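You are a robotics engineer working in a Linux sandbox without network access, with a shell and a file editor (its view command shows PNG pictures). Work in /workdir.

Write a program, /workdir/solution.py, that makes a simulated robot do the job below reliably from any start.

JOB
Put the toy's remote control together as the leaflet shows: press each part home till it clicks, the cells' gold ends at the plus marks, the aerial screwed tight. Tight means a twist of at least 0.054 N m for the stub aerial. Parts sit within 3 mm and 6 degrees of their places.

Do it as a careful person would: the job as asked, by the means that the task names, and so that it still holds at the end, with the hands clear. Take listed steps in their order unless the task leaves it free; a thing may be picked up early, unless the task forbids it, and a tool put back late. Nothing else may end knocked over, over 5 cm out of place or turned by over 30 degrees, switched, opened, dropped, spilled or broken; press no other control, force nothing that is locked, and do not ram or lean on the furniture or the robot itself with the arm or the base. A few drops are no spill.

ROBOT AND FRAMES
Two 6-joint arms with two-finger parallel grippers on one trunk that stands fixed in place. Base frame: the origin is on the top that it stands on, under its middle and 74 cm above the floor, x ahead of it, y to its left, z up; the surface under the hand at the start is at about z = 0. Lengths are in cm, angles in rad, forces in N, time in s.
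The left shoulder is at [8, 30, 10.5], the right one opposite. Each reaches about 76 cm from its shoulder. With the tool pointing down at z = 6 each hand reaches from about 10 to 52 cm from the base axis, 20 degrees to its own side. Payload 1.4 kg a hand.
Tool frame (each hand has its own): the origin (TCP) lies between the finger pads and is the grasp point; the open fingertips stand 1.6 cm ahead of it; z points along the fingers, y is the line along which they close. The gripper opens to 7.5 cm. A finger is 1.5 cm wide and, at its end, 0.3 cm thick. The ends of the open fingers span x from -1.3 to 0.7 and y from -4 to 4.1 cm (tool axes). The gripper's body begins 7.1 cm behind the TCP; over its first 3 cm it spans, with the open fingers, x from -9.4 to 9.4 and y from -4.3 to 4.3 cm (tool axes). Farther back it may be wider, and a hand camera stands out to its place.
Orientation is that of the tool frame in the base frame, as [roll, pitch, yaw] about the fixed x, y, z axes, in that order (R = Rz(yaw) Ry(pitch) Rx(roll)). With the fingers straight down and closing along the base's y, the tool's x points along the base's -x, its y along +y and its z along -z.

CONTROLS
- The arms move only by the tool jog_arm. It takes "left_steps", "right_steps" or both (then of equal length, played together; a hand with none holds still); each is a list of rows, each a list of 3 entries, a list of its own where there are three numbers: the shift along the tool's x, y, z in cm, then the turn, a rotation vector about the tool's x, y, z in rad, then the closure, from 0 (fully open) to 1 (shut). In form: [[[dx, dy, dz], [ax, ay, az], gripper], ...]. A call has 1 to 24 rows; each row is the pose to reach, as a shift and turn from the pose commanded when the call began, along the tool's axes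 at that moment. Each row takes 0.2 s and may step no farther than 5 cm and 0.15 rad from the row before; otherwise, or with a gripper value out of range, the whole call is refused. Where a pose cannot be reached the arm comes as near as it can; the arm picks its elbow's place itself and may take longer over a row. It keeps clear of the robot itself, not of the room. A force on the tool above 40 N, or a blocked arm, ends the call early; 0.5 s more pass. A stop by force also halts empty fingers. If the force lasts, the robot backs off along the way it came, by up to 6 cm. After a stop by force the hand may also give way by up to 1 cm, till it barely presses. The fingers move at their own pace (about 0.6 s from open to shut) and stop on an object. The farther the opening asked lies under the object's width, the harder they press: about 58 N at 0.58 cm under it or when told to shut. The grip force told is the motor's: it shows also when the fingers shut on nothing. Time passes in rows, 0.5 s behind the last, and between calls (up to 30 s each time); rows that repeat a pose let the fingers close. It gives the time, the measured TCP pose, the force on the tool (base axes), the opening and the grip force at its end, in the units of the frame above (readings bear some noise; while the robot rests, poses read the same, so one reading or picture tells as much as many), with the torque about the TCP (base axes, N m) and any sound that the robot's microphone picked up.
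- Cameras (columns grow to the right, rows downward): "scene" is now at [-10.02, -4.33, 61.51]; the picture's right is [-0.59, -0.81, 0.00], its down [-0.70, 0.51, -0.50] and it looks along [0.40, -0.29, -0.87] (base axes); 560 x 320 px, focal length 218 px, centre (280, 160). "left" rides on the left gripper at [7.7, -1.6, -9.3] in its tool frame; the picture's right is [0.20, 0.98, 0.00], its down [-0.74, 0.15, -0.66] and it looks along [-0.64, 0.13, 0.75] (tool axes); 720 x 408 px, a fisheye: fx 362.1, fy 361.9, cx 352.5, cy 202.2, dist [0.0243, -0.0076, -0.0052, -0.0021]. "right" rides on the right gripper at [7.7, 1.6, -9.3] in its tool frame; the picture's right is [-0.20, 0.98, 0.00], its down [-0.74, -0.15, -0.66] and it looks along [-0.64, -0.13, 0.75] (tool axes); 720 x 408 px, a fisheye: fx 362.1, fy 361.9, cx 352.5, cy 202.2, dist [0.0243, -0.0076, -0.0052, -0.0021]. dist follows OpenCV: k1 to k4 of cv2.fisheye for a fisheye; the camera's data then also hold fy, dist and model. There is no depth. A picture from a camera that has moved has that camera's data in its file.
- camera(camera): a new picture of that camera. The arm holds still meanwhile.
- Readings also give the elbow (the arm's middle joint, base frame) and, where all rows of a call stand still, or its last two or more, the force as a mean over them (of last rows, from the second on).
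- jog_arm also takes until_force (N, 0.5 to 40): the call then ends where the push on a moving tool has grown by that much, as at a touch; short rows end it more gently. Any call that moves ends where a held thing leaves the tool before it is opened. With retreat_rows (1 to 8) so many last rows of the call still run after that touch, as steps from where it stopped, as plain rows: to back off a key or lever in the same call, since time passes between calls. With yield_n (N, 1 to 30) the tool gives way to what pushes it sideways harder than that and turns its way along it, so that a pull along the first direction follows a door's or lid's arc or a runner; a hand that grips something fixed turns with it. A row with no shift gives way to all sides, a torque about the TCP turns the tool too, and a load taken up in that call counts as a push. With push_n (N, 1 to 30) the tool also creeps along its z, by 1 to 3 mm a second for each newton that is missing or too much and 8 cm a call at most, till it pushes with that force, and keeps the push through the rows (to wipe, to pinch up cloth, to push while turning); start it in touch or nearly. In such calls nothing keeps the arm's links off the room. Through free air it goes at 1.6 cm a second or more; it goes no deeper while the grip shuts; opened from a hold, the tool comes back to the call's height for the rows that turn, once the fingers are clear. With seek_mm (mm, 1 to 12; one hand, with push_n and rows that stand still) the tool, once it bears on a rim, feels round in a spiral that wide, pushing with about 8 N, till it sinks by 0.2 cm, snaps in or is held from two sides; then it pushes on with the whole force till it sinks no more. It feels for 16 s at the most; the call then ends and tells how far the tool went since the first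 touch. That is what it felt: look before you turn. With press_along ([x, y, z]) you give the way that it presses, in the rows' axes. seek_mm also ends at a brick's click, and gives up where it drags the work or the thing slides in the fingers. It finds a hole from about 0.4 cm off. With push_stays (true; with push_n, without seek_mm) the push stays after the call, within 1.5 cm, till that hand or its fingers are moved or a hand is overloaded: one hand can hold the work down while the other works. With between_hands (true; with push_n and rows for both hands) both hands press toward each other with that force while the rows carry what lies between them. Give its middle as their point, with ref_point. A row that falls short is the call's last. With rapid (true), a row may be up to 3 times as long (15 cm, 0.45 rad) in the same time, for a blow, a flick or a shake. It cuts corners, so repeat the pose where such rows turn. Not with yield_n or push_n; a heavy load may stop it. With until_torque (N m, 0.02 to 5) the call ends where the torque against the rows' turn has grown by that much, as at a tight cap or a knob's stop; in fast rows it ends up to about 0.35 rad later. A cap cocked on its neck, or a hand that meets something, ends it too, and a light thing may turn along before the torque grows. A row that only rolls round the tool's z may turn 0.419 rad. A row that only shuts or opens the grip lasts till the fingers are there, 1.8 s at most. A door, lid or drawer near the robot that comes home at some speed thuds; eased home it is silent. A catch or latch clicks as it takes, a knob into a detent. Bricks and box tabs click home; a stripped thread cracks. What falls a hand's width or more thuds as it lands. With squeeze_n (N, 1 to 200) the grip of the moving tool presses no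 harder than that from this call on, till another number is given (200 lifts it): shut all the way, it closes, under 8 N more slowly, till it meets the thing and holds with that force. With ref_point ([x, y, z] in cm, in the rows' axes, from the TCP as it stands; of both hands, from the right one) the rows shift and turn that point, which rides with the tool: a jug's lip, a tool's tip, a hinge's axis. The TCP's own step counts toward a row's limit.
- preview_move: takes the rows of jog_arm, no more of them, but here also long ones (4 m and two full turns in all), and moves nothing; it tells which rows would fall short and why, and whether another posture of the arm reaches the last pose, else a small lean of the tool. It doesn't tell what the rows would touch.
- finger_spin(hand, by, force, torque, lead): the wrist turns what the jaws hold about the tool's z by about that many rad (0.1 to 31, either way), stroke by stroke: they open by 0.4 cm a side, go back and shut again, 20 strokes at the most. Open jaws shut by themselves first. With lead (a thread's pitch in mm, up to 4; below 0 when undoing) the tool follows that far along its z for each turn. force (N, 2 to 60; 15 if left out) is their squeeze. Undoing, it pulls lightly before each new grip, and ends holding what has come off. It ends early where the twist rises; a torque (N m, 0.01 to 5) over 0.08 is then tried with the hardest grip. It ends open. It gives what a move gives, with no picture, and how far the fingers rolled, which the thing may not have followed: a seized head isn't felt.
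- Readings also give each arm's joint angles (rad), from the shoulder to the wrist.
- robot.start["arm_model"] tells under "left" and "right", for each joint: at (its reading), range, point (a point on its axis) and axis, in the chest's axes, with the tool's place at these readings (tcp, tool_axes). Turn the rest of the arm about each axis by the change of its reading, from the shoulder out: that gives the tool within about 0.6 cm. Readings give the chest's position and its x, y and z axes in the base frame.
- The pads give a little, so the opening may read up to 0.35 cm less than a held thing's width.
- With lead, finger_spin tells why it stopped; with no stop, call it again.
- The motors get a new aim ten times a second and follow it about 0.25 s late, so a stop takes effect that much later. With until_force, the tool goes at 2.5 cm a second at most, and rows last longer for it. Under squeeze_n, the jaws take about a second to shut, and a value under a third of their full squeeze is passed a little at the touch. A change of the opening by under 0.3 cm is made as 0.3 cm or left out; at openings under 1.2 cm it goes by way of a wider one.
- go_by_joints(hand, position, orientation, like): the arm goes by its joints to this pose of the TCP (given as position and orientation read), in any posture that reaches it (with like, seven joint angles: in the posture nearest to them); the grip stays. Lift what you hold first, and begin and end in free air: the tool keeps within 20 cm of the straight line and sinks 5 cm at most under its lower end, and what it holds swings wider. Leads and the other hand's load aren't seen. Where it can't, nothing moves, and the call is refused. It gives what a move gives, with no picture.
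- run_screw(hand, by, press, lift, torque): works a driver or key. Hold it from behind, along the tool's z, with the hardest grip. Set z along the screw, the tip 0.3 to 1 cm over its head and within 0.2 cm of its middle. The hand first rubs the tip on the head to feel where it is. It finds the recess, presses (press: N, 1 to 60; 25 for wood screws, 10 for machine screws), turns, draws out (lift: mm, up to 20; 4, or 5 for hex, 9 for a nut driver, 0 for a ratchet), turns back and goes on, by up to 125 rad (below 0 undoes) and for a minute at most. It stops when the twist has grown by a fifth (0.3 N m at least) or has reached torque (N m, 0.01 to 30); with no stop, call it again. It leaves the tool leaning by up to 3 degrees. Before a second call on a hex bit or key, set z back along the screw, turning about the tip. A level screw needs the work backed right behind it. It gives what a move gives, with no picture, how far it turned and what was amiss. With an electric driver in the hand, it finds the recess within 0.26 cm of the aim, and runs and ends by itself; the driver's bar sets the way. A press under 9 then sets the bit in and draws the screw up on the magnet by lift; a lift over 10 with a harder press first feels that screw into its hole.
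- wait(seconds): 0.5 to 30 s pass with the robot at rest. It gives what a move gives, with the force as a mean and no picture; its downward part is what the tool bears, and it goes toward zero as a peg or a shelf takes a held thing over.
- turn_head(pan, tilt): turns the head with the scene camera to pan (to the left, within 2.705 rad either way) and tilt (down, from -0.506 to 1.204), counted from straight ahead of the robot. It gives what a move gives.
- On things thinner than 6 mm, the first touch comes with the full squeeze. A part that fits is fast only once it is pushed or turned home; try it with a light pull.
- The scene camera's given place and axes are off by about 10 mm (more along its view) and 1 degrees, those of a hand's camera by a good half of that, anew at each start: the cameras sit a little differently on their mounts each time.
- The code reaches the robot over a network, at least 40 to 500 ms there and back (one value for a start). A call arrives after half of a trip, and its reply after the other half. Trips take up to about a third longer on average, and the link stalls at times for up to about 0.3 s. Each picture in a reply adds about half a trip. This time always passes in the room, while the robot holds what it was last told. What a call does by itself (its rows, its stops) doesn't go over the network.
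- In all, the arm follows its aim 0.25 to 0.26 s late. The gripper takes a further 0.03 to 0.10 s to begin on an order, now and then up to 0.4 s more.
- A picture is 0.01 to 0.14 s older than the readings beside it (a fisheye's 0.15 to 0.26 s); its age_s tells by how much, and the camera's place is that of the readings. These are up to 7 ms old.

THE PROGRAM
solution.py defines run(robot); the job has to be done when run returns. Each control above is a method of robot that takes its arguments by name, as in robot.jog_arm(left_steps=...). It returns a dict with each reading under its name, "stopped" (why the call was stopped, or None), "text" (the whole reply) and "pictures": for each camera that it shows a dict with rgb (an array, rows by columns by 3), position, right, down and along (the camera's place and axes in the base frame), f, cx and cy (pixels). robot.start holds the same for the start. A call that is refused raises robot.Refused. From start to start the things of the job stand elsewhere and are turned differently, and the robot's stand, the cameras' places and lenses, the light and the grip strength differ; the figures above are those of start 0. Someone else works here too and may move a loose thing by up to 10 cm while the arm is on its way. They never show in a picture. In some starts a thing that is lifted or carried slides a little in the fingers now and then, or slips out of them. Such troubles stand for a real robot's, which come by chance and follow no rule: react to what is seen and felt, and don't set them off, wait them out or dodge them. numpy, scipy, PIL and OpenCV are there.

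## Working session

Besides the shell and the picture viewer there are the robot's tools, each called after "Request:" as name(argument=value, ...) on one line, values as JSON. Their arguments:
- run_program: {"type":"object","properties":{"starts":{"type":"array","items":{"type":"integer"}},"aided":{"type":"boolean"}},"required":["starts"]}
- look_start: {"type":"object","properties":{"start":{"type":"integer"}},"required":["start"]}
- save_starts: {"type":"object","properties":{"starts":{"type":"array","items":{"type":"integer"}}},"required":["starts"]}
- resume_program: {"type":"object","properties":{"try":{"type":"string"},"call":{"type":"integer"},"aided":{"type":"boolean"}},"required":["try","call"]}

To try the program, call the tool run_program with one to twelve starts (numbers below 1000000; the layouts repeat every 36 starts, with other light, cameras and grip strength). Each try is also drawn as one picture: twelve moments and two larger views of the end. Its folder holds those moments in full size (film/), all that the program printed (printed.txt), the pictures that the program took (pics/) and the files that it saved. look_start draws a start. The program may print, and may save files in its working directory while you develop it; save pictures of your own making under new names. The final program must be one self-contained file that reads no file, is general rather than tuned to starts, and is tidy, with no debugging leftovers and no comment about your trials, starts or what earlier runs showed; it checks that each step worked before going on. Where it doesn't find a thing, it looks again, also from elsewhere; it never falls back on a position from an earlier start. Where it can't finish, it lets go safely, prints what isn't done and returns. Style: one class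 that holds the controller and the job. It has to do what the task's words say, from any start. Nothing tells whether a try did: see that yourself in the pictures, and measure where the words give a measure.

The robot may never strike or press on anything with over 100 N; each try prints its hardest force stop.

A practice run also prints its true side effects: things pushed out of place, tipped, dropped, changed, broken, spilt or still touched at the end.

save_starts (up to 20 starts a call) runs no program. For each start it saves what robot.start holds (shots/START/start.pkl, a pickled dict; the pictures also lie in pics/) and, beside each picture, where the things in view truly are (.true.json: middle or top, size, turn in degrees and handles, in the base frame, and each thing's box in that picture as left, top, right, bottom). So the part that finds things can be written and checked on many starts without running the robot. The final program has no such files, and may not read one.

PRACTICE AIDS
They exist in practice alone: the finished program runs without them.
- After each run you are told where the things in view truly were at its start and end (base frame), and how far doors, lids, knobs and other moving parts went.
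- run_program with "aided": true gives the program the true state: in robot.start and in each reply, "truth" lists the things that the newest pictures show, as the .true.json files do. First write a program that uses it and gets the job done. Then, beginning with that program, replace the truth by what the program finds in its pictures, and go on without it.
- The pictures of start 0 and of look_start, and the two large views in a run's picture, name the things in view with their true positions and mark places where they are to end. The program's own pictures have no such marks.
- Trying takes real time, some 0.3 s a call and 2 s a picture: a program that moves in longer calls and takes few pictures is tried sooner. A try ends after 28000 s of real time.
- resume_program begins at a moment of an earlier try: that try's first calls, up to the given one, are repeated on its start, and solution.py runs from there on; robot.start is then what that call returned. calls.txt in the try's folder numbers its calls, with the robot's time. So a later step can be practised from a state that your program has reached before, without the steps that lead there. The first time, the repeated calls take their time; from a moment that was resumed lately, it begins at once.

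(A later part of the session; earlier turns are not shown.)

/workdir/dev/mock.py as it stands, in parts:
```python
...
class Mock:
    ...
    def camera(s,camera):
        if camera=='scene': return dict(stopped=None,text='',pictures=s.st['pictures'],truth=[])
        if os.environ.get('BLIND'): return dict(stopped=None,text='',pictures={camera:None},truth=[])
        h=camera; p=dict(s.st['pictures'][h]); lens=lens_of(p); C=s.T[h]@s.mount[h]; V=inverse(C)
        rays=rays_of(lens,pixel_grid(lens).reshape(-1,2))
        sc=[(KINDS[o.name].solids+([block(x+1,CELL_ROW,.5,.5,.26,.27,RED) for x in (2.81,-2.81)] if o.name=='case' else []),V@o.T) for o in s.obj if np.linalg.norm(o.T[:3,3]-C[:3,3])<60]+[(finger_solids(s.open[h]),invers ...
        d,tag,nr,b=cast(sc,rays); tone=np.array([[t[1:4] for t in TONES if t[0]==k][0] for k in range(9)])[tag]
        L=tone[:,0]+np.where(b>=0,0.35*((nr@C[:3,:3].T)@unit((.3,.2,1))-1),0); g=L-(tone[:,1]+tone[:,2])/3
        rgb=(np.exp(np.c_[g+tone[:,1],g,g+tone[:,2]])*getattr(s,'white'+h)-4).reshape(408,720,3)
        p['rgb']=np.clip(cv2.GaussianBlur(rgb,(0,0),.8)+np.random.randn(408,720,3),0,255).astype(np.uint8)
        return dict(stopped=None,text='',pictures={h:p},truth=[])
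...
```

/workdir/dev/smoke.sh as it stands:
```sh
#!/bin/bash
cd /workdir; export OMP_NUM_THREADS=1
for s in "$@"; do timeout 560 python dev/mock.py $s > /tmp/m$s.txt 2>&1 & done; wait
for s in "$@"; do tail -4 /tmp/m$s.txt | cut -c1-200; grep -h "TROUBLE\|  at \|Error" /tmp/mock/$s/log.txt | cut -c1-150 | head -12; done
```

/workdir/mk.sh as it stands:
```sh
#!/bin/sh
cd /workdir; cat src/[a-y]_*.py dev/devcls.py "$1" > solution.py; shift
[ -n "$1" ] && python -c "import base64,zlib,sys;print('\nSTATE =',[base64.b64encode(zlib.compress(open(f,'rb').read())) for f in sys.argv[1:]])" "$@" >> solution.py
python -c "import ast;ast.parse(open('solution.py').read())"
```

```bash
cd /workdir; cat src/g_plan.py src/h_handle.py
```

```text
    # ------------------------------------------------------------ planning

    def awkwardness(self, arm, tools, opening, skip, lift=4.5, back=False):
        """What it costs to come to each tool pose, from above or along the fingers; infinite where that can't be done.

        Poses like those in which the present step has gone wrong cost more.
        """
        stack = np.stack([withdrawn(tools, distance, back) for distance in (0, lift / 3, lift)])
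        joints = backward(arm, stack)
        slack = leeway(arm, joints).min(0)
        costs = np.where(slack > 0.03, 4 * np.maximum(0.2 - slack, 0), np.inf)
        able = np.isfinite(costs)
        if able.any():
            room, near = [gaps.reshape(3, -1).min(0) for gaps in self.clearance(
                arm, joints[:, able].reshape(-1, 6), opening, skip, load=False, partner=False)]
            costs[able] += np.where((room > 0.7) & (near > 0.08),
                                    0.5 * np.maximum(3.2 - room, 0) ** 2 + 2 * np.maximum(0.6 - near, 0), np.inf)
        for hand, tool in self.shunned:
            costs += (hand == arm.hand) * np.exp(-(((tools - tool) / (0.6, 0.6, 0.6, 10)) ** 2).sum((1, 2)))
        return costs

    def pick_options(self, thing):
        """For each arm and hold: the cost of taking a thing where it lies, the opening and the tool's pose on it."""
        holds = GRASPS[thing.name]
        wide, narrow = np.minimum(holds[0].width + np.array([holds[0].spare, 0.75]), 7.5)
        raised = self.support(thing, thing.pose[:2, 3]).raised
        skip = [thing, self.rest] if raised else [thing]
        costs, openings, approaches = [], [], []
        for opening, slant, extra in ((wide, 0, 0), (narrow, 0, 0.4), (narrow, 0.7, 2), (narrow, -0.7, 2)):
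            tools = np.array([slanted(hold, slant, opening) for hold in holds])
            costs.append([self.awkwardness(arm, thing.pose @ tools, opening, skip, thing.kind.lift, not raised) + extra
                          for arm in self.arms.values()])
            openings.append(opening)
            approaches.append(tools)
        best = np.argmin(costs, 0)
        return Rec(costs=np.min(costs, 0) + [hold.cost for hold in holds], openings=np.array(openings)[best],
                   approaches=np.array(approaches)[best, np.arange(len(holds))])

    def place_costs(self, thing, goals, skip=(), suits=None):
        """For each goal, arm and hold: the cost of setting a thing there; suits rates the tool poses for an arm."""
        holds = GRASPS[thing.name]
        tools = (np.asarray(goals)[:, None] @ np.array([hold.tool for hold in holds])).reshape(-1, 4, 4)
        costs = []
        for arm in self.arms.values():
            extra = suits(arm, tools) if suits else np.zeros(len(tools))
            able = np.isfinite(extra)
            extra[able] += self.awkwardness(arm, tools[able], holds[0].width + 0.6, [thing, *skip])
            costs.append(extra.reshape(len(goals), -1))
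        return np.stack(costs, 1)

    def plan(self, thing, picks, places):
        """The cheapest way to take a thing straight to one of the goals that the costs of places are for."""
        totals = picks.costs + places
        goal, arm, hold = np.unravel_index(totals.argmin(), totals.shape)
        return Rec(arm=self.arms[HANDS[arm]], hold=GRASPS[thing.name][hold], goal=goal, cost=totals.min(),
                   opening=picks.openings[arm, hold], approach=picks.approaches[arm, hold])

    def free_spots(self, thing, near=(24, 0), margin=2.5):
        """Spots on the bare table, the best first, each as the poses in which the thing has room there."""
        grid = lattice(np.eye(3), (14, 44, 0), (7, 22, 0)) + (26, 0, 0)
        poses = np.array([[flat(x, y, thing.kind.stand, yaw) for yaw in ROUND] for x, y, _ in grid])
        body = lattice(np.eye(3), (thing.kind.high - thing.kind.low) / 2, (4, 1, 0)) + thing.kind.middle
        points = carry_all(poses, body) * (1, 1, 0)
        boxes = [(T, (*low[:2], -9), (*high[:2], 9)) for T, low, high in self.boxes([thing]) + self.room + self.stand]
        gaps = box_gaps(boxes, points).min(-1)
        costs = np.linalg.norm(grid[:, :2] - near, axis=1) + 2 * np.maximum(margin + 3 - gaps.max(1), 0)
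        return [poses[k][gaps[k] > margin] for k in np.argsort(costs) if gaps[k].max() > margin]

    def relay(self, thing, picks, onward):
        """The best plan for setting a thing down where a hand can take it on; onward are the costs from there."""
        plans, tried = [], []
        for poses in self.free_spots(thing):
            if len(tried) == 14 or plans and plans[0].cost < 0.4 * len(tried) + 2 + picks.costs.min():
                break
            if all(np.linalg.norm(poses[0][:2, 3] - spot) > 5 for spot in tried):
                tried.append(poses[0][:2, 3])
                there = self.place_costs(thing, poses)
                further = (there + onward + [hold.cost for hold in GRASPS[thing.name]]).min((1, 2))
                plan = self.plan(thing, picks, there + np.minimum(further, 20)[:, None, None])
                plan.spot = poses[plan.goal]
                plans = sorted(plans + [plan], key=lambda p: p.cost)
        if not plans or not np.isfinite(plans[0].cost):
            raise RuntimeError(f"no hand can take the {thing.name}")
        return plans[0]

    def fetch(self, thing, goals, skip=(), suits=None, extra=0.0):
        """Takes a thing so that it can be brought to one of the goals, by way of the table if need be."""
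        places = self.place_costs(thing, goals, skip, suits) + np.reshape(extra, (-1, 1, 1))
        if not np.isfinite(places.min()):
            raise RuntimeError(f"no hand reaches the place for the {thing.name}")
        for patience in (2.5, 5, 50, 50):
            picks = self.pick_options(thing)
            plan = self.plan(thing, picks, places)
            self.trace("plan", (thing.name, plan.arm.hand, plan.cost, places.min()))
            if plan.cost < places.min() + patience:
                self.pick(thing, plan)
                return plan
            plan = self.relay(thing, picks, places.min(0))
            self.trace("relay", (plan.arm.hand, plan.cost, plan.spot[:2, 3]))
            self.pick(thing, plan)
            self.set_down(plan.arm, plan.spot)
            self.find(thing)
        raise RuntimeError(f"the {thing.name} can't be taken to its place")

    # ------------------------------------------------------------ picking and placing

    def aim(self, arm, point, **view):
        """Points a hand's camera at a spot, with the fingers out of the way; tells whether that could be done."""
        if arm.closure > 0.8 and arm.held is None:
            self.set_opening(arm, 3)
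        tool = self.vantage(arm, point, **view)
        try:
            return tool is not None and not self.travel(arm, tool)
        except RuntimeError:
            return False

    def look_at(self, arm, thing, **view):
        if self.aim(arm, carry(thing.pose, (0, 0, 0.5)), **view):
            return self.locate(self.snap(arm), thing, 3.0, 0.3, anywhere=True)
        return None

    def touch(self, arm, force=2.5, rows=6):
        """Creeps straight down till the tool bears with that force."""
        for push in (force, force + 1):
            self.jog(arm, [np.zeros(6)] * rows, True, push_n=push, press_along=(-self.tool(arm)[2, :3]).tolist())
            if self.reading[arm.hand + "_ft_force"][2] > 0.8 * force:
                break

    def bear(self, arm, start, end, turn=0.0):
        """Takes the downward force at the fingertips from start to end, and turns them clockwise about the upright.

        Each joint is aimed as far beyond its place as the force will bend it, so that the push stays straight.
        """
        tool = self.tool(arm)
        tips = pose(carry(tool, (0.05, 0, TIP)))
        shares = np.r_[np.linspace(0, 1, max(5, int(turn / 0.125) + 2)), 1, 1]
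        joints = backward(arm, np.array([tips @ flat(0, 0, 0, -turn * share) @ inverse(tips) @ tool for share in shares]))
        joints -= [(start + share * (end - start)) * jacobian(arm, posture, tips[:3, 3])[2] / STIFFNESS
                   for share, posture in zip(shares, joints)]
        poses = forward(arm, joints - arm.bias)
        return self.jog(arm, [offset(poses[0], row) for row in poses[1:]], True)

    def press(self, arm, forces, lowest=-np.inf):
        """Presses harder and harder on what the tool touches, eases off again and gives the last force and height.

        It ends at a click, or where the fingertips sink below the lowest height in the case, having slid off.
        """
        load, level = 0, np.inf
        for force in forces:
            load = force if self.bear(arm, load, force) else 0
            level = carry(inverse(self.case.pose) @ self.tool(arm), (TIP_X, 0, TIP))[2] + GIVE * load
            if self.clicked or not load or level < lowest:
                break
        if load:
            self.bear(arm, load, 0)
        return load, level

    def lowest_tip(self, arm):
        corners = [(x, side * (self.opening(arm) / 2 + 0.15), TIP) for x in (-0.3, 0.7) for side in (1, -1)]
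        return carry(self.tool(arm), corners)[:, 2].min()

    def sight(self, shot, thing):
        """Finds a thing anew, keeping the turn that the plan counts on."""
        before = thing.pose
        if self.locate(shot, thing, anywhere=True) is None:
            raise RuntimeError(f"the {thing.name} is not where it was")
        turn = yaw_of(thing.pose) - yaw_of(before)
        period = thing.kind.period
        self.put(thing, thing.pose @ flat(0, 0, 0, (wrap(turn, period) if period else 0) - turn))

    def pick(self, thing, plan):
        arm, hold = plan.arm, plan.hold
        self.set_opening(arm, plan.opening)
        back = not self.support(thing, thing.pose[:2, 3]).raised
        self.travel(arm, withdrawn(thing.pose @ plan.approach, thing.kind.lift, back))
        planned = thing.pose
        for height in (2.2, 0.2 if hold.feels else 0.0):
            shot = self.snap(arm)
            self.sight(shot, thing)
            if np.linalg.norm(offset(planned, thing.pose) * (1, 1, 0, 0, 0, 6)) > 2.5:
                raise RuntimeError(f"the {thing.name} has been moved")
            self.move(arm, withdrawn(thing.pose @ plan.approach, height, back), within=0.15)
        if hold.feels:
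            self.touch(arm)
            shot.floor = self.lowest_tip(arm) - hold.ground
            self.trace("floor", shot.floor - thing.pose[2, 3])
            if shot.floor > thing.pose[2, 3] + 1.1:
                raise RuntimeError(f"the fingers met something beside the {thing.name}")
            self.sight(shot, thing)
            self.move(arm, thing.pose @ plan.approach, within=0.15)
        self.grip(arm, GRIP)
        in_tool = inverse(self.tool(arm)) @ thing.pose
        self.trace("hold", offset(inverse(hold.tool), in_tool))
        if abs(self.opening(arm) - hold.width + 0.1) > 0.35:
            raise RuntimeError(f"the grip on the {thing.name} failed")
        ideal = inverse(hold.tool)
        slip = np.r_[(in_tool - ideal)[:3, 3], rotvec(in_tool[:3, :3] @ ideal[:3, :3].T)] * (1, 0, 1, 0, 1, 0)
        arm.held, thing.holder, thing.group = thing, arm.hand, None
        thing.in_tool = thing.anchor = pose(ideal[:3, 3] + slip[:3], rotation(slip[3:]) @ ideal[:3, :3])
        self.rise(arm, 4.5, back)

    def set_down(self, arm, goal):
        """Sets the part in the fingers on the table."""
        part = arm.held
        tool = goal @ inverse(part.in_tool)
        self.travel(arm, shifted(tool, 4.5 * EZ))
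        self.move(arm, shifted(tool, 0.7 * EZ))
        self.touch(arm)
        self.let_go(arm, 1.2)
        self.rise(arm, part.kind.lift)

    def check_held(self, shot, carried):
        """Measures how the part sits in the fingers; one that has been carried may have slid."""
        part = shot.arm.held
        result = self.measure_held(shot)
        if part.kind.high[0] > 2 and (carried or result.merit < 1.2) or carried and result.merit < 1.2:
            wider = self.measure_held(shot, True)
            if wider.merit > result.merit + 0.15:
                result, part.anchor = wider, shot.arm.mount @ wider.pose
        part.in_tool = shot.arm.mount @ result.pose

    def compare(self, arm, seat, carried=False):
        """How far the part in the fingers is from a pose in the case's frame, by one picture of both."""
        shot = self.snap(arm)
        if self.locate(shot, self.case, anywhere=True) is None:
            raise RuntimeError("the case is not where it was")
        self.check_held(shot, carried)
        miss = offset(self.case.pose @ seat, self.tool(arm) @ arm.held.in_tool)
        self.trace("miss", miss)
        return miss

    def stroke(self, arm, goal, lift=1.6):
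        """Lifts the tool and lowers it to the goal. The joints' friction acts alike in every stroke, so it cancels."""
        start = self.tool(arm)
        top = pose((*goal[:2, 3], max(goal[2, 3] + lift, start[2, 3])), goal[:3, :3])
        raised = pose((*start[:2, 3], top[2, 3]), start[:3, :3])
        poses = np.vstack([[start], glide(start, raised, 2), glide(raised, top, 3), glide(top, goal, 6), [goal]])
        joints = backward(arm, poses)
        if leeway(arm, joints).min() < -0.01:
            raise RuntimeError("a pose is out of reach")
        poses = forward(arm, joints - arm.bias)
        self.jog(arm, [offset(poses[0], row) for row in poses[1:]], True)

    def steer(self, arm, seat, tolerance, tries):
        """Brings the part in the fingers to a pose in the case's frame."""
        for _ in range(tries):
            (self.move if tolerance > 0.3 else self.stroke)(arm, self.case.pose @ seat @ inverse(arm.held.in_tool))
            if self.astray(arm.held, self.compare(arm, seat, True)) < tolerance:
                return

    def astray(self, part, miss):
        return np.hypot(miss[0], abs(miss[1]) + part.kind.high[0] * abs(miss[5]))

    def learn_depth(self, arm, excess):
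        """The part bore on something that much earlier than expected: it lies farther along the line of sight."""
        part = arm.held
        sight = part.in_tool[:3, 3] - arm.mount[:3, 3]
        part.in_tool = part.anchor = shifted(part.in_tool, sight * excess / -(self.tool(arm)[2, :3] @ sight))

    def height(self, arm, seat):
        """How far the part in the fingers is above its seat, by the last picture and the readings since."""
        return offset(self.case.pose @ seat, self.tool(arm) @ arm.held.in_tool)[2]

    def approach(self, arm, place, seat):
        """Brings the part in the fingers to just above its place."""
        above = shifted(seat, (0, 1.5 * (place.name == "face cover"), 4.5))
        for _ in range(3):
            self.travel(arm, self.case.pose @ above @ inverse(arm.held.in_tool))
            if np.linalg.norm(self.compare(arm, above, True)[:2]) < 2:
                break
        self.steer(arm, shifted(seat, (place.rim + 1.4) * EZ), 0.5, 3)
        self.steer(arm, shifted(seat, (place.rim + 0.35) * EZ), 0.12, 3)

    def tap(self, arm, goal):
        self.stroke(arm, goal)
        self.touch(arm, 3.5)

    def insert(self, arm, place, seat):
        """Taps the part on its place till it sinks onto its pins, and presses it.

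        A part that lands on the same spot wherever it is aimed is led there by its pins.
        """
        part = arm.held
        spots = lattice(np.eye(3), (0.4, 0.4, 0), (16, 16, 0))
        odds = (1 + (spots ** 2).sum(1) / 0.15 ** 2) ** -2.5
        level, taps = place.rim - 0.2, []
        while len(taps) < 11:
            aim = spots[(np.exp(-((spots[:, None] - spots) ** 2).sum(2) / 0.1 ** 2) @ odds).argmax()]
            self.tap(arm, self.case.pose @ seat @ pose(aim + min(level, place.rim) * EZ) @ inverse(part.in_tool))
            miss = self.compare(arm, seat)
            level = miss[2]
            taps.append((aim[:2], miss[:2]))
            aims, landings = np.linalg.norm(np.ptp(taps[-4:], axis=0), axis=1)
            if len(taps) > 3 and aims > 0.25 and landings < 0.1:
                self.learn_depth(arm, level - place.entered + 0.15)
                level = place.entered - 0.15
            if level < place.entered or np.linalg.norm(miss[:2] - aim[:2]) < 0.1:
                self.press(arm, place.pushes[:1 if len(taps) < 4 or np.linalg.norm(miss[:2]) > 0.15 else 3])
                if self.clicked:
                    return
                if self.height(arm, seat) < place.entered:
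                    self.press(arm, place.pushes[1:])
                    return
                level = self.compare(arm, seat)[2]
            odds *= 1 - 0.75 * np.exp(-(((spots[:, :2] - miss[:2]) ** 2).sum(1) / 0.11 ** 2) ** 2)
            if part.kind.high[0] < 2:
                excess = np.clip(0.7 * (level - place.rim), -0.1, 0.3)
                self.learn_depth(arm, excess)
                level -= excess
        raise RuntimeError(f"the {part.name} does not go onto its pins")

    def lay_on(self, arm, place, seat):
        """Lays the battery cover over its pins; the face cover beside it keeps the fingers from going deeper."""
        for tries in range(9):
            self.tap(arm, self.case.pose @ shifted(seat, (0, -0.03, place.rim)) @ inverse(arm.held.in_tool))
            miss = self.compare(arm, seat, True)
            if miss[2] < place.rim + 0.15 and self.astray(arm.held, miss) < 0.08 + 0.02 * tries:
                return
        raise RuntimeError("the battery cover does not go onto its pins")

    def let_go(self, arm, extra=0.7):
        part = arm.held
        self.put(part, self.tool(arm) @ part.in_tool)
        opening = min(self.opening(arm) + extra, 7.5)
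        for _ in range(3):
            if self.set_opening(arm, opening) and self.opening(arm) > opening - 0.3:
                break
        arm.held = part.holder = part.group = None

    # ------------------------------------------------------------ working with shut fingertips

    def hover(self, tools, extra, skip, gap=0.0):
        """Brings the fingertips over the handiest of some tool poses in the case's frame; gives the arm and that pose."""
        costs = [self.awkwardness(arm, self.case.pose @ tools, gap, skip) + extra for arm in self.arms.values()]
        if not np.isfinite(np.min(costs)):
            raise RuntimeError("no hand gets there")
        hand, way = np.unravel_index(np.argmin(costs), np.shape(costs))
        arm = self.arms[HANDS[hand]]
        self.set_opening(arm, gap)
        self.travel(arm, shifted(self.case.pose @ tools[way], 4.5 * EZ))
        self.sight(self.snap(arm), self.case)
        self.move(arm, shifted(self.case.pose @ tools[way], 2.2 * EZ))
        return arm, tools[way]

    def push_home(self, place, skip):
        """Presses a part that lies on its place; it sits home if it clicks, or lies that low under the hardest push."""
        yaws = ROUND[::6] if place.gap else ROUND
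        tools = np.array([flat(*place.spot) @ grasp(0, 0, yaw) @ pose((0.05 - TIP_X, 0, 0)) for yaw in yaws])
        arm, tool = self.hover(tools, abs(np.sin(yaws)), skip, place.gap)
        for tries in range(6):
            self.stroke(arm, shifted(self.case.pose @ tool, 0.9 * EZ), 1.2)
            self.sight(self.snap(arm), self.case)
            miss = offset(self.case.pose @ tool, self.tool(arm))
            self.trace("tips", miss)
            if np.linalg.norm(miss[:2]) < 0.12 + 0.02 * tries:
                break
        self.touch(arm)
        load, level = self.press(arm, PUSHES, place.spot[2] - 0.3)
        self.rise(arm, 4.5)
        return self.clicked or load == PUSHES[-1] and abs(level - place.spot[2]) < 0.2

    def shove(self, wall):
        """Pushes what sticks out over a wall of the case flush with it; the wall's x points outward."""
        turns = np.array([0, 0.25, -0.25, 0.5, -0.5])
        arm, tool = self.hover(np.array([wall @ flat(1.8, 0, 0, turn) @ grasp(0, 0.45, 0) for turn in turns]), 2 * abs(turns), [])
        self.move(arm, self.case.pose @ tool)
        self.sight(self.snap(arm), self.case)
        start = self.case.pose @ tool
        self.move(arm, shifted(start, -1.4 * (self.case.pose @ wall)[:3, 0]), 0.15)
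        self.move(arm, start, within=0.6)
        self.rise(arm, 5)

    # ------------------------------------------------------------ the aerial's thread

    def on_stud(self, yaw):
        """The tool with its fingertips around the aerial's foot; at yaw 0 they flare away from the knob beside it."""
        return self.case.pose @ flat(STUD, BOARD_ROW) @ grasp(0, 3.4, yaw)

    def sweep(self, arm):
        """The first and the last yaw of the longest clockwise stroke that the arm can make on the aerial."""
        yaws = np.arange(1.8, -1.9, -0.2)
        costs = self.awkwardness(arm, np.array([self.on_stud(yaw) for yaw in yaws]), 2.0, self.remote(), 1.5)
        spans = [(a, b) for a in range(len(yaws)) for b in range(a, min(a + 13, len(yaws))) if (costs[a:b + 1] < 1.3).all()]
        a, b = max(spans, key=lambda span: span[1] - span[0] - 0.01 * abs(yaws[span[0]] + yaws[span[1]]), default=(0, 0))
        return yaws[a], yaws[b]

    def regrip(self, arm):
        """Takes the aerial's foot anew, at the beginning of a stroke."""
        yaw = self.sweep(arm)[0]
        self.set_opening(arm, 2.0)
        self.move(arm, pose((*self.tool(arm)[:2, 3], self.on_stud(yaw)[2, 3] + 1.2), self.tool(arm)[:3, :3]), within=1)
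        self.move(arm, shifted(self.on_stud(yaw), 1.2 * EZ), within=0.3)
        self.sight(self.snap(arm), self.case)
        self.move(arm, self.on_stud(yaw), within=0.15)
        self.grip(arm, GRIP)
        if abs(self.opening(arm) - 1.28) > 0.25:
            raise RuntimeError("the fingers missed the aerial")

    def twist(self, arm):
        return np.mean([self.call("wait", seconds=0.5)[arm.hand + "_torque"][2] for _ in range(8)])

    def run_down(self, arm):
        """Turns the aerial down its thread in long strokes till it is near the end, and reads the twist that this takes."""
        thread = self.thread
        while thread.left > 0.1:
            start, case = yaw_of(self.tool(arm)), yaw_of(self.case.pose)
            span = -yaw_of(inverse(self.on_stud(self.sweep(arm)[1])) @ self.tool(arm))
            self.bear(arm, 0, 10)
            self.bear(arm, 10, 10, min(max(span, 0.4), thread.left + 0.1))
            turn = wrap(start - yaw_of(self.tool(arm)))
            thread.left -= turn
            if thread.left < 6 or not thread.twists:
                thread.twists.append(self.twist(arm))
            self.bear(arm, 10, 0)
            self.regrip(arm)
            dragged = wrap(case - yaw_of(self.case.pose))
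            thread.left = thread.left + dragged if dragged < 0.5 * turn + 0.1 else 0
        self.trace("free", np.round(thread.twists, 3))

    def screw_tight(self, arm):
        """Turns the aerial in short steps till it is tight, and gives the twist beyond that of the free thread.

        The hand bears down meanwhile, which keeps the case from turning along.
        """
        most, case = 0, yaw_of(self.case.pose)
        for _ in range(12):
            span = -yaw_of(inverse(self.on_stud(self.sweep(arm)[1])) @ self.tool(arm))
            self.bear(arm, 0, 19)
            for _ in range(int(np.clip(span / 0.12, 3, 6))):
                self.bear(arm, 19, 19, 0.12)
                most = max(most, self.twist(arm) - np.median(self.thread.twists))
                self.trace("twist", round(most, 3))
                if most > 1.5 * TIGHT:
                    break
            self.bear(arm, 19, 0)
            if most > 1.5 * TIGHT:
                break
            self.regrip(arm)
            if wrap(case - yaw_of(self.case.pose)) > 0.3:
                break
        return most
```

```bash
cd /workdir; cat src/i_find.py src/j_job.py; cat dev/devcls.py; cat dev/ov.sh dev/lg.sh
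```

```text
    # ------------------------------------------------------------ finding things

    def photograph_room(self):
        shots = []
        for pan in (0, 0.8, -0.8):
            self.call("turn_head", pan=pan, tilt=1.05)
            picture = self.call("camera", camera="scene")["pictures"]["scene"]
            shots.append(develop(picture, table_colour(picture), camera_of(picture)))
            shots[-1].hidden = self.blocked(shots[-1], [])
        return shots

    def calibrate_head(self, shots):
        """Corrects the place of the head's camera by the things that the hands have found."""
        middle = flat(25, 0)
        solids = sum([moved(inverse(middle) @ t.pose, t.kind.solids) for t in self.things], [])
        given = inverse(shots[0].camera) @ middle
        _, guess = search(shots[0], solids, [NAVY, ORANGE, PALE], given, lattice(np.eye(3), (4, 4, 0), (8, 8, 0)), count=3000)
        fitted = fit([(shots[0], solids, [])], guess, belief(given, [2, 2, 1.5, 0.02, 0.02, 0.02]), (5, 4, 3, 2, 1.5)).pose
        for shot in shots:
            shot.camera = shot.camera @ given @ inverse(fitted)

    def map_room(self, shots):
        """Finds the leaflet and the table's edges; there are walls at two of these and a neighbour's table at the third."""
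        views = np.array([ground_view(shot) for shot in shots])
        bare = views.sum(0) / np.maximum((views != 0).sum(0), 1)
        table, (depth, width) = table_frame(bare)
        inside = (abs(carry(inverse(table), GROUND)[..., :2]) < (depth, width)).all(-1)
        leaflet = leaflet_frame(bare * inside, yaw_of(table))
        self.room = [(leaflet, (0, -21, -9), (19, 21, 6)), (leaflet, (2.5, -21, -9), (16, 21, 27)),
                     (table, (depth, -200, -9), (200, 200, 99)), (table, (-200, -200, -9), (200, -width, 99)),
                     (table, (-200, width + 5, -9), (200, 200, 28)), (table, (-200, width, -9), (200, 200, -1)),
                     (table, (-200, -200, -9), (-depth, 200, -1))]

    def nearest_arms(self, point):
        return sorted(self.arms.values(), key=lambda arm: np.linalg.norm(arm.points[0, :2] - point[:2]))

    def scan(self, shot, wanted):
        """Takes from a picture the large things that are known already, and the wanted ones that it shows."""
        view = inverse(shot.camera)
        for thing in self.things:
            if thing.pose is None or thing.holder or thing.seated is not None:
                continue
            middle = carry(view, thing.pose[:3, 3])
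            twin = any(t.name == thing.name for t in wanted)
            if (thing.name in LARGE or twin) and np.linalg.norm(middle) < 50 and look_up(shot, project(shot.lens, middle))[2]:
                self.locate(shot, thing, 3.0)
        for thing in wanted:
            if thing.pose is None:
                self.locate(shot, thing, anywhere=True)

    def search_table(self, wanted):
        """Looks over the table with the hands' cameras, bit by bit, till the wanted things are found."""
        reach = np.min([np.linalg.norm(GROUND - arm.points[0] * (1, 1, 0), axis=2) for arm in self.arms.values()], 0)
        worth = ((box_gaps(self.room + self.stand, GROUND - 1.5 * EZ) > 0) & (reach > 7) & (reach < 56)) * np.exp(
            -(np.linalg.norm(GROUND - (25, -5, 0), axis=2) / 45) ** 2)
        for distance, heading in ((33, 0.0), (27, 0.9), (27, -0.9)):
            unseen = worth.copy()
            for _ in range(16):
                if all(thing.pose is not None for thing in wanted):
                    return
                density = cv2.GaussianBlur(unseen, (0, 0), 6) * (unseen > 0)
                if density.max() < 0.04:
                    break
                point = GROUND.reshape(-1, 3)[density.argmax()]
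                unseen[np.linalg.norm(GROUND - point, axis=2) < 5] = 0
                arm = self.nearest_arms(point)[0]
                if self.aim(arm, point, distance=distance, heading=heading):
                    shot = self.snap(arm)
                    self.scan(shot, wanted)
                    shot.hidden |= self.blocked(shot, self.room[:2])
                    clear = (ground_view(shot) != 0) & (np.linalg.norm(GROUND - shot.camera[:3, 3], axis=2) < distance + 11)
                    unseen[cv2.erode(clear.astype(np.uint8), np.ones((5, 5), np.uint8)) > 0] = 0
        missing = [thing.name for thing in wanted if thing.pose is None]
        if missing:
            raise RuntimeError("not found: " + ", ".join(missing))

    def find(self, thing):
        """Looks at a thing from close by; if it isn't there, looks from elsewhere and then over the whole table."""
        for _ in range(2):
            if thing.pose is None:
                self.search_table([thing])
            near, far = self.nearest_arms(thing.pose[:2, 3])
            for arm, view in ((near, {}), (near, dict(distance=28, heading=1.0)), (far, dict(distance=26)),
                              (near, dict(distance=28, heading=-1.0))):
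                if self.look_at(arm, thing, **view):
                    return
            thing.pose = thing.group = None
        raise RuntimeError(f"the {thing.name} is lost")

    def tune(self, arm):
        """Looks at a large thing from several postures, which tells how far the joints' readings are off."""
        sightings = 0
        for thing in sorted(self.things[:len(LARGE)], key=lambda t: abs(np.linalg.norm(t.pose[:2, 3] - arm.points[0, :2]) - 28)
                            + 8 * (t is self.rest)):
            for heading, lean, distance in ((0, (0, 0.1), 27), (1.3, (0.3, 0.3), 27), (-1.3, (-0.3, -0.1), 27),
                                            (0, (0, 0.5), 30), (0.4, (0, -0.1), 25)):
                sightings += self.look_at(arm, thing, distance=distance, heading=heading, lean=lean) is not None
            if sightings >= 4:
                arm.caution = 0.0
                return
        raise RuntimeError(f"the {arm.hand} hand's camera shows too little")

    def survey(self):
        for arm in self.arms.values():
            self.calibrate_camera(arm, self.robot.start["pictures"][arm.hand])
        shots = self.photograph_room()
        self.map_room(shots)
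        for arm in self.arms.values():
            self.rise(arm, 5)
        self.search_table(self.things[:len(LARGE)])
        for arm in self.arms.values():
            self.tune(arm)
        self.search_table(self.things)
        for thing in self.things:
            if thing.pose is None or thing.trust < SURE:
                self.find(thing)
        self.calibrate_head(shots)
        self.map_room(shots)

    # ------------------------------------------------------------ the job

    def station_costs(self, poses):
        """How awkward the work would be with the case at each of the poses."""
        spots = [(x, y, 2.0, yaw) for x, y in ((4.1, BOARD_ROW), (-4.1, BOARD_ROW), (2.8, CELL_ROW), (-2.8, CELL_ROW))
                 for yaw in (0, PI)]
        spots += [(9.3, CELL_ROW, 0.5, 0), (-9.3, CELL_ROW, 0.5, PI), (0, -4.9, 0.5, -PI / 2)]
        spots += [(STUD, BOARD_ROW, 3.4, yaw) for yaw in np.arange(-1.8, 1.9, 0.45)]
        tools = (poses[:, None] @ np.array([flat(x, y) @ grasp(0, z, yaw) for x, y, z, yaw in spots])).reshape(-1, 4, 4)
        costs = np.array([self.awkwardness(arm, tools, 2.5, self.remote()).reshape(len(poses), -1) for arm in self.arms.values()])
        parts = np.minimum(costs[..., 0:8:2], costs[..., 1:8:2])
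        turning = (costs[..., 11:] < 1.3).sum(2).max(0)
        return (np.minimum(parts.min(0), 6).sum(1) + 0.3 * np.minimum(parts.max(0), 3).sum(1)
                + np.minimum(costs[..., 8:11].min(0), 2).sum(1) / 2 + 0.6 * np.maximum(6 - turning, 0) ** 1.5)

    def settle_case(self, patience):
        """Moves the case to where both hands can work on it, unless it lies about as well where it is."""
        self.find(self.case)
        spots = []
        for poses in self.free_spots(self.case):
            if len(spots) < 9 and all(np.linalg.norm(poses[0][:2, 3] - other[0][:2, 3]) > 3.5 for other in spots):
                spots.append(poses)
        poses = np.vstack([self.case.pose[None]] + spots)
        costs = self.station_costs(poses)
        self.trace("station", (costs[0], costs.min(), poses[costs.argmin()][:2, 3], yaw_of(poses[costs.argmin()])))
        if costs[0] > costs.min() + patience:
            better = costs < costs.min() + patience / 2
            plan = self.fetch(self.case, poses[better], self.remote(), extra=2 * costs[better])
            self.set_down(plan.arm, poses[better][plan.goal])
            self.find(self.case)

    def demands(self, place):
        """The seats in which a part may be put on a place, what lies in the fingers' way there, and how tool poses suit."""
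        period = KINDS[place.name].period or PI / 6
        seats = [place.pose @ flat(0, 0, 0, yaw) for yaw in np.arange(0, 2 * PI - 0.01, period)]
        if place.name == "cell":
            plus = self.plus[int(place.pose[0, 3] < 0)]
            if abs(plus) < 0.3:
                raise RuntimeError("the plus mark can't be made out")
            seats = [place.pose @ flat(0, 0, 0, PI * (plus < 0))]
        sweeps = {hand: self.sweep(arm) for hand, arm in self.arms.items() if place.name == "aerial"}

        def suits(arm, tools):
            yaws = np.arctan2(*-(inverse(self.case.pose) @ tools)[:, 1::-1, 0].T)
            if sweeps:
                first, last = sweeps[arm.hand]
                return abs(yaws - first) + 3 * (2.4 - first + last)
            blind = (place.name == "face cover") & ((inverse(self.case.pose) @ tools @ arm.mount)[:, 1, 3] > BOARD_ROW)
            return np.where(place.free | (abs(np.sin(yaws)) < 0.3), 3.0 * blind, np.inf)

        tilt = pose(place.pose[:3, 3], place.tilt * EX) @ pose(-place.pose[:3, 3])
        return Rec(seats=seats, tilt=tilt, goals=self.case.pose @ tilt @ seats, suits=suits,
                   skip=[t for t in self.remote() if t.name != "aerial"])

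    def stand_up(self, part, demands):
        """Tips a lying switch over its lower edge till it falls onto its base."""
        upright = new_thing("switch")
        onward = self.place_costs(upright, demands.goals, demands.skip, demands.suits).min(0)
        spots = []
        for poses in self.free_spots(part, part.pose[:2, 3]) [:1] + self.free_spots(part):
            if len(spots) < 5 and all(np.linalg.norm(poses[0][:2, 3] - other[0][:2, 3]) > 5 for other in spots):
                spots.append(poses)
        poses = np.vstack(spots)
        further = (self.place_costs(upright, poses, [part]) + onward + [hold.cost for hold in GRASPS["switch"]]).min((1, 2))
        tipped = [pose((0, -1, 0), lean * EX) @ pose((0, 1, 0)) @ inverse(LYING) for lean in (0.37, 0.55)]
        goals = (poses[:, None] @ tipped).reshape(-1, 4, 4)
        plan = self.fetch(part, goals, extra=np.repeat(np.minimum(further, 5), 2))
        self.set_down(plan.arm, goals[plan.goal])
        part.name, part.kind, part.pose = upright.name, upright.kind, poses[plan.goal // 2]
        self.find(part)

    def bring(self, part, place):
        """Takes a part to its place and puts it on its pins."""
        self.find(part)
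        demands = self.demands(place)
        if part.name == "lying switch":
            self.stand_up(part, demands)
        plan = self.fetch(part, demands.goals, demands.skip, demands.suits)
        arm, seat = plan.arm, demands.seats[plan.goal]
        part.in_tool = part.anchor = part.in_tool @ inverse(demands.tilt @ seat) @ seat
        self.approach(arm, place, seat)
        self.clicked = False
        (self.lay_on if place.entered is None else self.insert)(arm, place, seat)
        if part.name == "aerial":
            arm.held = part.holder = None
            part.seated, part.fast = shifted(seat, -0.2 * EZ), True
            self.thread = Rec(left=THREAD - 0.6, twists=[])
            self.put(self.case, self.case.pose)
            return
        self.let_go(arm, 0.45 if place.pose[1, 3] < 0 else 0.7)
        self.rise(arm, 4.5)
        part.fast = self.clicked
        part.seated = seat if part.fast or place.spot is None else shifted(seat, 0.4 * EZ)
        self.sight(self.snap(arm), self.case)

    def square_cover(self, part):
        """Pushes the battery cover, which lies beside its pins, flush with the case."""
        arm = self.nearest_arms(self.case.pose[:2, 3])[0]
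        if not self.aim(arm, carry(self.case.pose, (0, CELL_ROW, 2)), distance=18):
            return
        shot = self.snap(arm)
        self.locate(shot, self.case)
        found = self.check_seat(shot, part, flat(0, -1.92, 1.78), (0.3, 0.15, 0.03, 0.01, 0.003, 0.02))
        along, across = found.miss[0], -found.miss[1] + 7 * abs(found.miss[5])
        if across > 0.05 or abs(along) < 0.08:
            self.shove(flat(0, -3.1, 0, -PI / 2))
        if abs(along) > 0.04:
            self.shove(flat(7.5 * np.sign(along), -1.92, 0, PI * (along < 0)))

    def check_seat(self, shot, part, seat, sigmas):
        """Fits a part near a pose in the case's frame, and tells how far it is from there."""
        view = inverse(shot.camera) @ self.case.pose
        found = self.rate(shot, part, view @ seat, belief(view @ seat, sigmas), (10, 6, 4, 2.5, 1.5), [(self.solids(self.case), view)])
        found.miss = offset(view @ seat, found.pose)
        self.trace("seat", (part.name, round(found.quality, 2), round(found.score, 2), found.miss))
        return found

    def fasten(self, part, place):
        """Makes a part that lies on its place sit home."""
        seat = pose(place.pose[:3, 3], part.seated[:3, :3])
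        if place.spot is None:
            arm = min(self.arms.values(), key=lambda a: np.linalg.norm(self.tool(a)[:3, 3] - part.pose[:3, 3]))
            found = self.check_seat(self.snap(arm), part, seat, (0.1, 0.1, 0.05, 0.02, 0.02, 0.02))
            part.fast = found.merit > 0.9 and np.linalg.norm(found.miss[:2]) < 0.25
        else:
            skip = [t for t in self.remote() if t is part or t.name not in ("aerial", "knob", "switch")]
            part.fast = self.push_home(place, skip)
        if part.fast:
            part.seated = seat
            return
        if part.name == "battery cover":
            self.square_cover(part)
        raise RuntimeError(f"the {part.name} does not sit home")

    def tighten(self, part):
        arm = min(self.arms.values(), key=lambda a: np.linalg.norm(self.tool(a)[:3, 3] - part.pose[:3, 3]))
        if arm.closure < 1:
            arm = max(self.arms.values(), key=lambda a: np.subtract(*self.sweep(a)))
            self.set_opening(arm, 2.5)
            self.travel(arm, shifted(self.on_stud(self.sweep(arm)[0]), 8.5 * EZ))
            self.sight(self.snap(arm), self.case)
            self.move(arm, shifted(self.on_stud(self.sweep(arm)[0]), 4 * EZ))
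            self.regrip(arm)
        self.run_down(arm)
        part.seated[2, 3] = 2.63
        twist = self.screw_tight(arm)
        self.set_opening(arm, 2.0)
        self.rise(arm, 9)
        if twist < 1.2 * TIGHT:
            raise RuntimeError("the aerial is not tight")

    def fit_part(self, place):
        part = next((t for t in self.things if t.place is place), None)
        if part is None:
            spare = [t for t in self.things if t.place is None and t.name.endswith(place.name)]
            part = min(spare, key=lambda t: np.inf if t.pose is None else np.linalg.norm(t.pose[:2, 3] - self.case.pose[:2, 3]))
            part.place = place
        if part.seated is None:
            self.bring(part, place)
        if part.name == "aerial":
            self.tighten(part)
        elif not part.fast:
            self.fasten(part, place)

    def free_hands(self):
        """Puts down what a hand still holds, and lifts the hands."""
        for arm in self.arms.values():
            part = arm.held
            if part is not None and self.opening(arm) < 0.6:
                self.let_go(arm, 2.5)
                part.pose, part.trust = flat(*part.pose[:2, 3], part.kind.stand, yaw_of(part.pose)), 0.0
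            elif part is not None:
                self.rise(arm, 3)
                self.put_aside(arm)
            elif 0.6 < self.opening(arm) and arm.closure == 1:
                self.set_opening(arm, self.opening(arm) + 0.7)
            if self.tool(arm)[2, 3] < 12:
                self.rise(arm, 13 - self.tool(arm)[2, 3])

    def put_aside(self, arm):
        part = arm.held
        for poses in self.free_spots(part, self.tool(arm)[:2, 3])[::3]:
            costs = self.awkwardness(arm, poses @ inverse(part.in_tool), self.opening(arm) + 1.2, [part])
            if costs.min() < 2:
                return self.set_down(arm, poses[costs.argmin()])
        raise RuntimeError(f"there is no room for the {part.name}")

    def attempt(self, step, *arguments):
        """Does a step; where it goes wrong, frees the hands, looks for the case again and begins anew."""
        self.shunned = []
        for failures in range(12):
            try:
                if failures:
                    self.free_hands()
                    if self.case.trust:
                        self.find(self.case)
                return step(*arguments)
            except TROUBLES as trouble:
                self.trace("TROUBLE", trouble)
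                self.shunned.append((self.busy.hand, self.tool(self.busy)))
                last = trouble
        raise last

    def work(self):
        done = 0
        try:
            self.attempt(self.survey)
            self.attempt(self.settle_case, 1.5)
            for place in PLACES:
                self.attempt(self.fit_part, place)
                done += 1
        except TROUBLES as trouble:
            print(f"Stopped because {trouble}. Not done: " + ", ".join(place.name for place in PLACES[done:]))
        try:
            self.free_hands()
        except TROUBLES as trouble:
            print(f"The hands are not clear because {trouble}.")


def run(robot):
    Assembler(robot).work()


import pickle, time, traceback, os
np.set_printoptions(suppress=True, linewidth=200, precision=2)
TN = {'remote control case': 'case', 'parts rest': 'rest', 'circuit board': 'board', 'lever switch': 'lying switch', 'horn button': 'button', 'radio module': 'module',
      'face cover': 'face cover', 'lever knob': 'knob', 'stub aerial': 'aerial', 'battery cell': 'cell', 'battery cover': 'battery cover'}
LOG = open('log.txt', 'w')
def log(*a):
    print(*a, file=LOG); LOG.flush()
def fmt(T): return np.r_[T[:3, 3], np.degrees(Rotation.from_matrix(T[:3, :3]).as_euler('xyz'))].round(2).tolist()
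def tw(o): return f'{o[:3].round(2).tolist()} {np.degrees(o[3:]).round(1).tolist()}'
def freeze(d):
    idx = lambda x, L: None if x is None else [t is x for t in L].index(True)
    ts = [Rec(**dict(vars(t), kind=None, place=idx(t.place, PLACES))) for t in d.things]
    arms = {h: Rec(**dict(vars(a), held=idx(a.held, d.things))) for h, a in d.arms.items()}
    st = {k: v for k, v in vars(d).items() if k not in ('robot', 'things', 'case', 'rest', 'arms', 'picture', 'reading', 'shots', 'dropped')}
    st.update(things=ts, arms=arms, busy=d.busy.hand, reading={k: v for k, v in d.reading.items() if k not in ('pictures', 'arm_model')})
    return st
def thaw(d, st):
    vars(d).update(st)
    for t in d.things: t.kind = KINDS[t.name]; t.place = None if t.place is None else PLACES[t.place]
    for a in d.arms.values(): a.held = None if a.held is None else d.things[a.held]
    d.case, d.rest = d.things[:2]; d.busy = d.arms[vars(d).get('busy', 'right')]; vars(d).setdefault('shunned', []); vars(d).setdefault('thread', None)
    for t in d.things: vars(t).setdefault('trust', 1.2 * vars(t).get('seen', 1))
    return d
class Dev(Assembler):
    calls = 0; dropped = None; truth = []; pressing = False; pressed = -9; step = 0; skipping = 0; stop_after = 99
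    def call(self, control, **a):
        try: r = super().call(control, **a)
        finally: self.calls += 1
        if control == 'camera':
            self.picture = r['pictures'][a['camera']]; self.truth = r.get('truth', [])
            if self.dropped is not None:
                c = [t for t in self.truth if TN.get(t['name'], '#').endswith(self.dropped.name) and np.linalg.norm(self.dropped.pose[:2, 3] - t['centre'][:2]) < 12]
                if c: log('   LANDED', [(t['centre'], t['foot_top_z'], t['yaw'], t['tilt']) for t in c]); self.dropped = None
        else:
            extra = [l for l in r['text'].split('\n') if not l.startswith(('t:', 'stops so far', 'left_', 'right_', 'chest', 'head', 'left joints', 'right joints'))]
            if extra or r['stopped']: log('   !!', f'c{self.calls}', r['stopped'], extra)
        return r
    def grip(self, arm, force):
        super().grip(arm, force); r = self.reading; self.gripped = r['t']; log('   grip', f'c{self.calls}', self.opening(arm), r[arm.hand + '_gripper_force'], r[arm.hand + '_ft_force']); return r
    def snap(self, arm):
        shot = super().snap(arm); shot.n = self.calls
        pickle.dump(dict(picture=dict(self.picture, rgb=None), hand=arm.hand,  state=freeze(self)), open(f'snap{self.calls:03d}.pkl', 'wb'))
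        return shot
    def terr(self, thing):
        c = [t for t in self.truth if TN.get(t['name'], '#').endswith(thing.name)]
        if not c: return ''
        mid = carry(thing.pose, (thing.kind.high + thing.kind.low) / 2)
        t = min(c, key=lambda t: np.linalg.norm(mid[:2] - t['centre'][:2])); e = mid[:2] - t['centre'][:2]
        return f'e{np.linalg.norm(e):.1f}' + (' WRONG' if np.linalg.norm(e) > 3 and thing.name not in LARGE or np.linalg.norm(e) > 5 else '')
    def locate(self, shot, thing, *a, **k):
        t0 = time.process_time(); r = super().locate(shot, thing, *a, **k)
        if r is not None or thing.pose is not None:
            log(f' loc {shot.n} {shot.arm.hand[0]} {thing.name}', None if r is None else f'q{r.quality:.2f} s{r.score:.2f} n{r.count} {fmt(thing.pose)} {self.terr(thing)}', f'{time.process_time() - t0:.1f}s')
        if r is not None: pickle.dump((thing.name, [t.name for t in self.things if t.fast] if thing is self.case else None, r.pose), open(f'fit{shot.n:03d}.pkl', 'ab'))
        return r
    def measure_held(self, shot, *a, **k):
        r = super().measure_held(shot, *a, **k); p = shot.arm.held
        log(f' held {shot.n} {p.name} {a} q{r.quality:.2f} s{r.score:.2f} n{r.count} d', tw(np.kron(np.eye(2), p.in_tool[:3, :3]) @ offset(p.in_tool, shot.arm.mount @ r.pose)), 'open', self.opening(shot.arm))
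        pickle.dump((p.name, None, r.pose), open(f'fit{shot.n:03d}.pkl', 'ab'))
        return r
    def check_seat(self, shot, part, *a):
        r = super().check_seat(shot, part, *a); pickle.dump((part.name, None, r.pose), open(f'fit{shot.n:03d}.pkl', 'ab')); return r
    def truth_rel(self, name):
        c = [t for t in self.truth if t['name'] == 'remote control case']
        if not c: return None
        C = inverse(flat(*c[0]['centre'][:2], 0, np.radians(c[0]['yaw'])))
        out = [(carry(C, t['centre']).round(2).tolist(), t['foot_top_z'], round(float(wrap(t['yaw'] - c[0]['yaw'], 360))), t['tilt']) for t in self.truth if TN.get(t['name'], '').endswith(name)]
        return [o for o in out if np.linalg.norm(o[0][:2]) < 8]
    def get(self, name, k=0): return [t for t in self.things if t.name == name][k]
    def trace(self, what, value):
        log('  ', what, f'c{self.calls}', tw(value) if isinstance(value, np.ndarray) and value.shape == (6,) else str(value).replace('np.float64', '').replace('array', ''))
        if what == 'TROUBLE' and 'slipped' in str(value):
            arm = [a for a in self.arms.values() if a.held][0]; self.dropped = arm.held; log('   SLIP', arm.held.name, fmt(self.tool(arm) @ arm.held.in_tool), 'since grip', round(self.reading['t'] - self.gripped, 1))
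        if what == 'TROUBLE':
            log('      at', ' < '.join(f'{f.name}:{f.lineno}' for f in traceback.extract_tb(value.__traceback__)[::-1] if f.name not in ('attempt',)))
    def calibrate_camera(self, arm, picture):
        r = super().calibrate_camera(arm, picture); log('cam', arm.hand, r); return r
    def tune(self, arm):
        super().tune(arm); log('   bias', f'c{self.calls}', np.degrees(arm.bias).round(1), np.degrees(np.sqrt(np.diag(arm.spread))).round(2))
    def state(self, arm, tag):
        r = self.reading; h = arm.hand
        rel = inverse(self.case.pose) @ self.tool(arm) @ arm.held.in_tool if arm.held else inverse(self.case.pose) @ self.tool(arm) @ pose((0, 0, TIP))
        log('  ', tag, f'c{self.calls}', *np.round(fmt(rel), 2), 'F', *r[h + '_ft_force'], 'o', r[h + '_opening'])
    def compare(self, arm, seat, *a):
        m = super().compare(arm, seat, *a)
        if self.pressed == self.calls - 1: self.state(arm, 'TAP'); log('      truth', self.truth_rel(arm.held.name))
        return m
    def regrip(self, arm):
        super().regrip(arm); log('   regrip', self.truth_rel('aerial'), fmt(self.case.pose))
    def checkpoint(self):
        pickle.dump(freeze(self), open(f'state{self.calls}.pkl', 'wb'))
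    def touch(self, arm, *a, **k):
        r = super().touch(arm, *a, **k); self.pressed = self.calls; self.state(arm, f'touch'); return r
    def press(self, arm, *a, **k):
        self.pressing = True
        try: return super().press(arm, *a, **k)
        finally: self.pressing = False; self.pressed = self.calls
    def jog(self, arm, *a, **k):
        r = super().jog(arm, *a, **k)
        if self.pressing: self.state(arm, 'press')
        return r
    def attempt(self, step, *a):
        if self.skipping: self.skipping -= 1; return
        if self.step > self.stop_after: return
        self.checkpoint(); c, t0 = self.calls, time.process_time(); name = a[0].name if a and isinstance(a[0], Rec) else step.__name__
        log('STEP', self.step, name, 'CHECKPOINT', self.calls)
        super().attempt(step, *a); self.step += 1
        log('DONE', name, f'calls {self.calls - c} cpu {time.process_time() - t0:.0f} t {self.reading["t"]:.0f}', self.truth_rel(name) if a and isinstance(a[0], Rec) else '')
STATE = None
def make(robot):
    if STATE is None: return Dev(robot)
    import base64, zlib
    key = lambda s: sum(np.abs(np.subtract(s['reading'][h + '_position'], robot.start[h + '_position'])).sum() for h in HANDS) if 'left_position' in robot.start else abs(s['reading']['t'] - robot.start.get('t', 0))
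    d = thaw(Dev.__new__(Dev), min([pickle.loads(zlib.decompress(base64.b64decode(s))) for s in STATE], key=key)); d.robot = robot; d.skipping = d.step
    return d
def run(robot, stop_after=99):
    d = make(robot); d.stop_after = stop_after
    try: d.work()
    except Exception: log(traceback.format_exc()); print('CRASH')
    log('END', d.calls)
#!/bin/bash
# overview of a batch
for d in /workdir/runs/$(printf %03d $1)_start${2:-*}; do echo "== ${d##*_start}: $(grep -c . $d/printed.txt)"; awk '/^STEP/{step=$2":"$3} /TROUBLE/{c=$2; $1="";$2=""; k=step $0; if(k!=last){if(last!="")print "  ",first,last,"x" n; n=0; first=c}; last=k; n++} /SLIP|LANDED|Error/{print substr($0,1,150)} END{if(last!="")print "  ",first,last,"x" n}' $d/log.txt; done
#!/bin/sh
# lg.sh run [extra grep -v pattern] [width]
cat /workdir/runs/$(printf %03d ${1%%:*})_start${1##*:}/log.txt | cut -c1-${3:-200} | grep -v "^    [a-zA-Z~ ]*[~^]\| loc .*q0.[6-9].*[0-9]\] *\(e[0-9.]*\)\? [0-9.]*s$\| held .*q0.[5-9]\|   miss\|^cam .*True${2:+\|$2}"
```

```bash
cd /workdir; sed -i 's/for t in TONES if t\[0\]==k\]\[0\] for k in range(9)\])/for t in TONES if t[0]==k][0] for k in list(range(9))+[PALE]])/' dev/mock.py; ./mk.sh dev/none.py; dev/smoke.sh 11 3
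```

```text
Stopped because no hand gets there. Not done: cell, cell, battery cover
mock 11 done in 116 s; robot time 580
   TROUBLE c669 no hand gets there
      at hover:1611 < push_home:1624 < fasten:1963 < fit_part:1999
   TROUBLE c672 no hand gets there
      at hover:1611 < push_home:1624 < fasten:1963 < fit_part:1999
   TROUBLE c675 no hand gets there
      at hover:1611 < push_home:1624 < fasten:1963 < fit_part:1999
   TROUBLE c678 no hand gets there
      at hover:1611 < push_home:1624 < fasten:1963 < fit_part:1999
   TROUBLE c681 no hand gets there
      at hover:1611 < push_home:1624 < fasten:1963 < fit_part:1999
   TROUBLE c684 no hand gets there
      at hover:1611 < push_home:1624 < fasten:1963 < fit_part:1999
mock 3 done in 160 s; robot time 713
```

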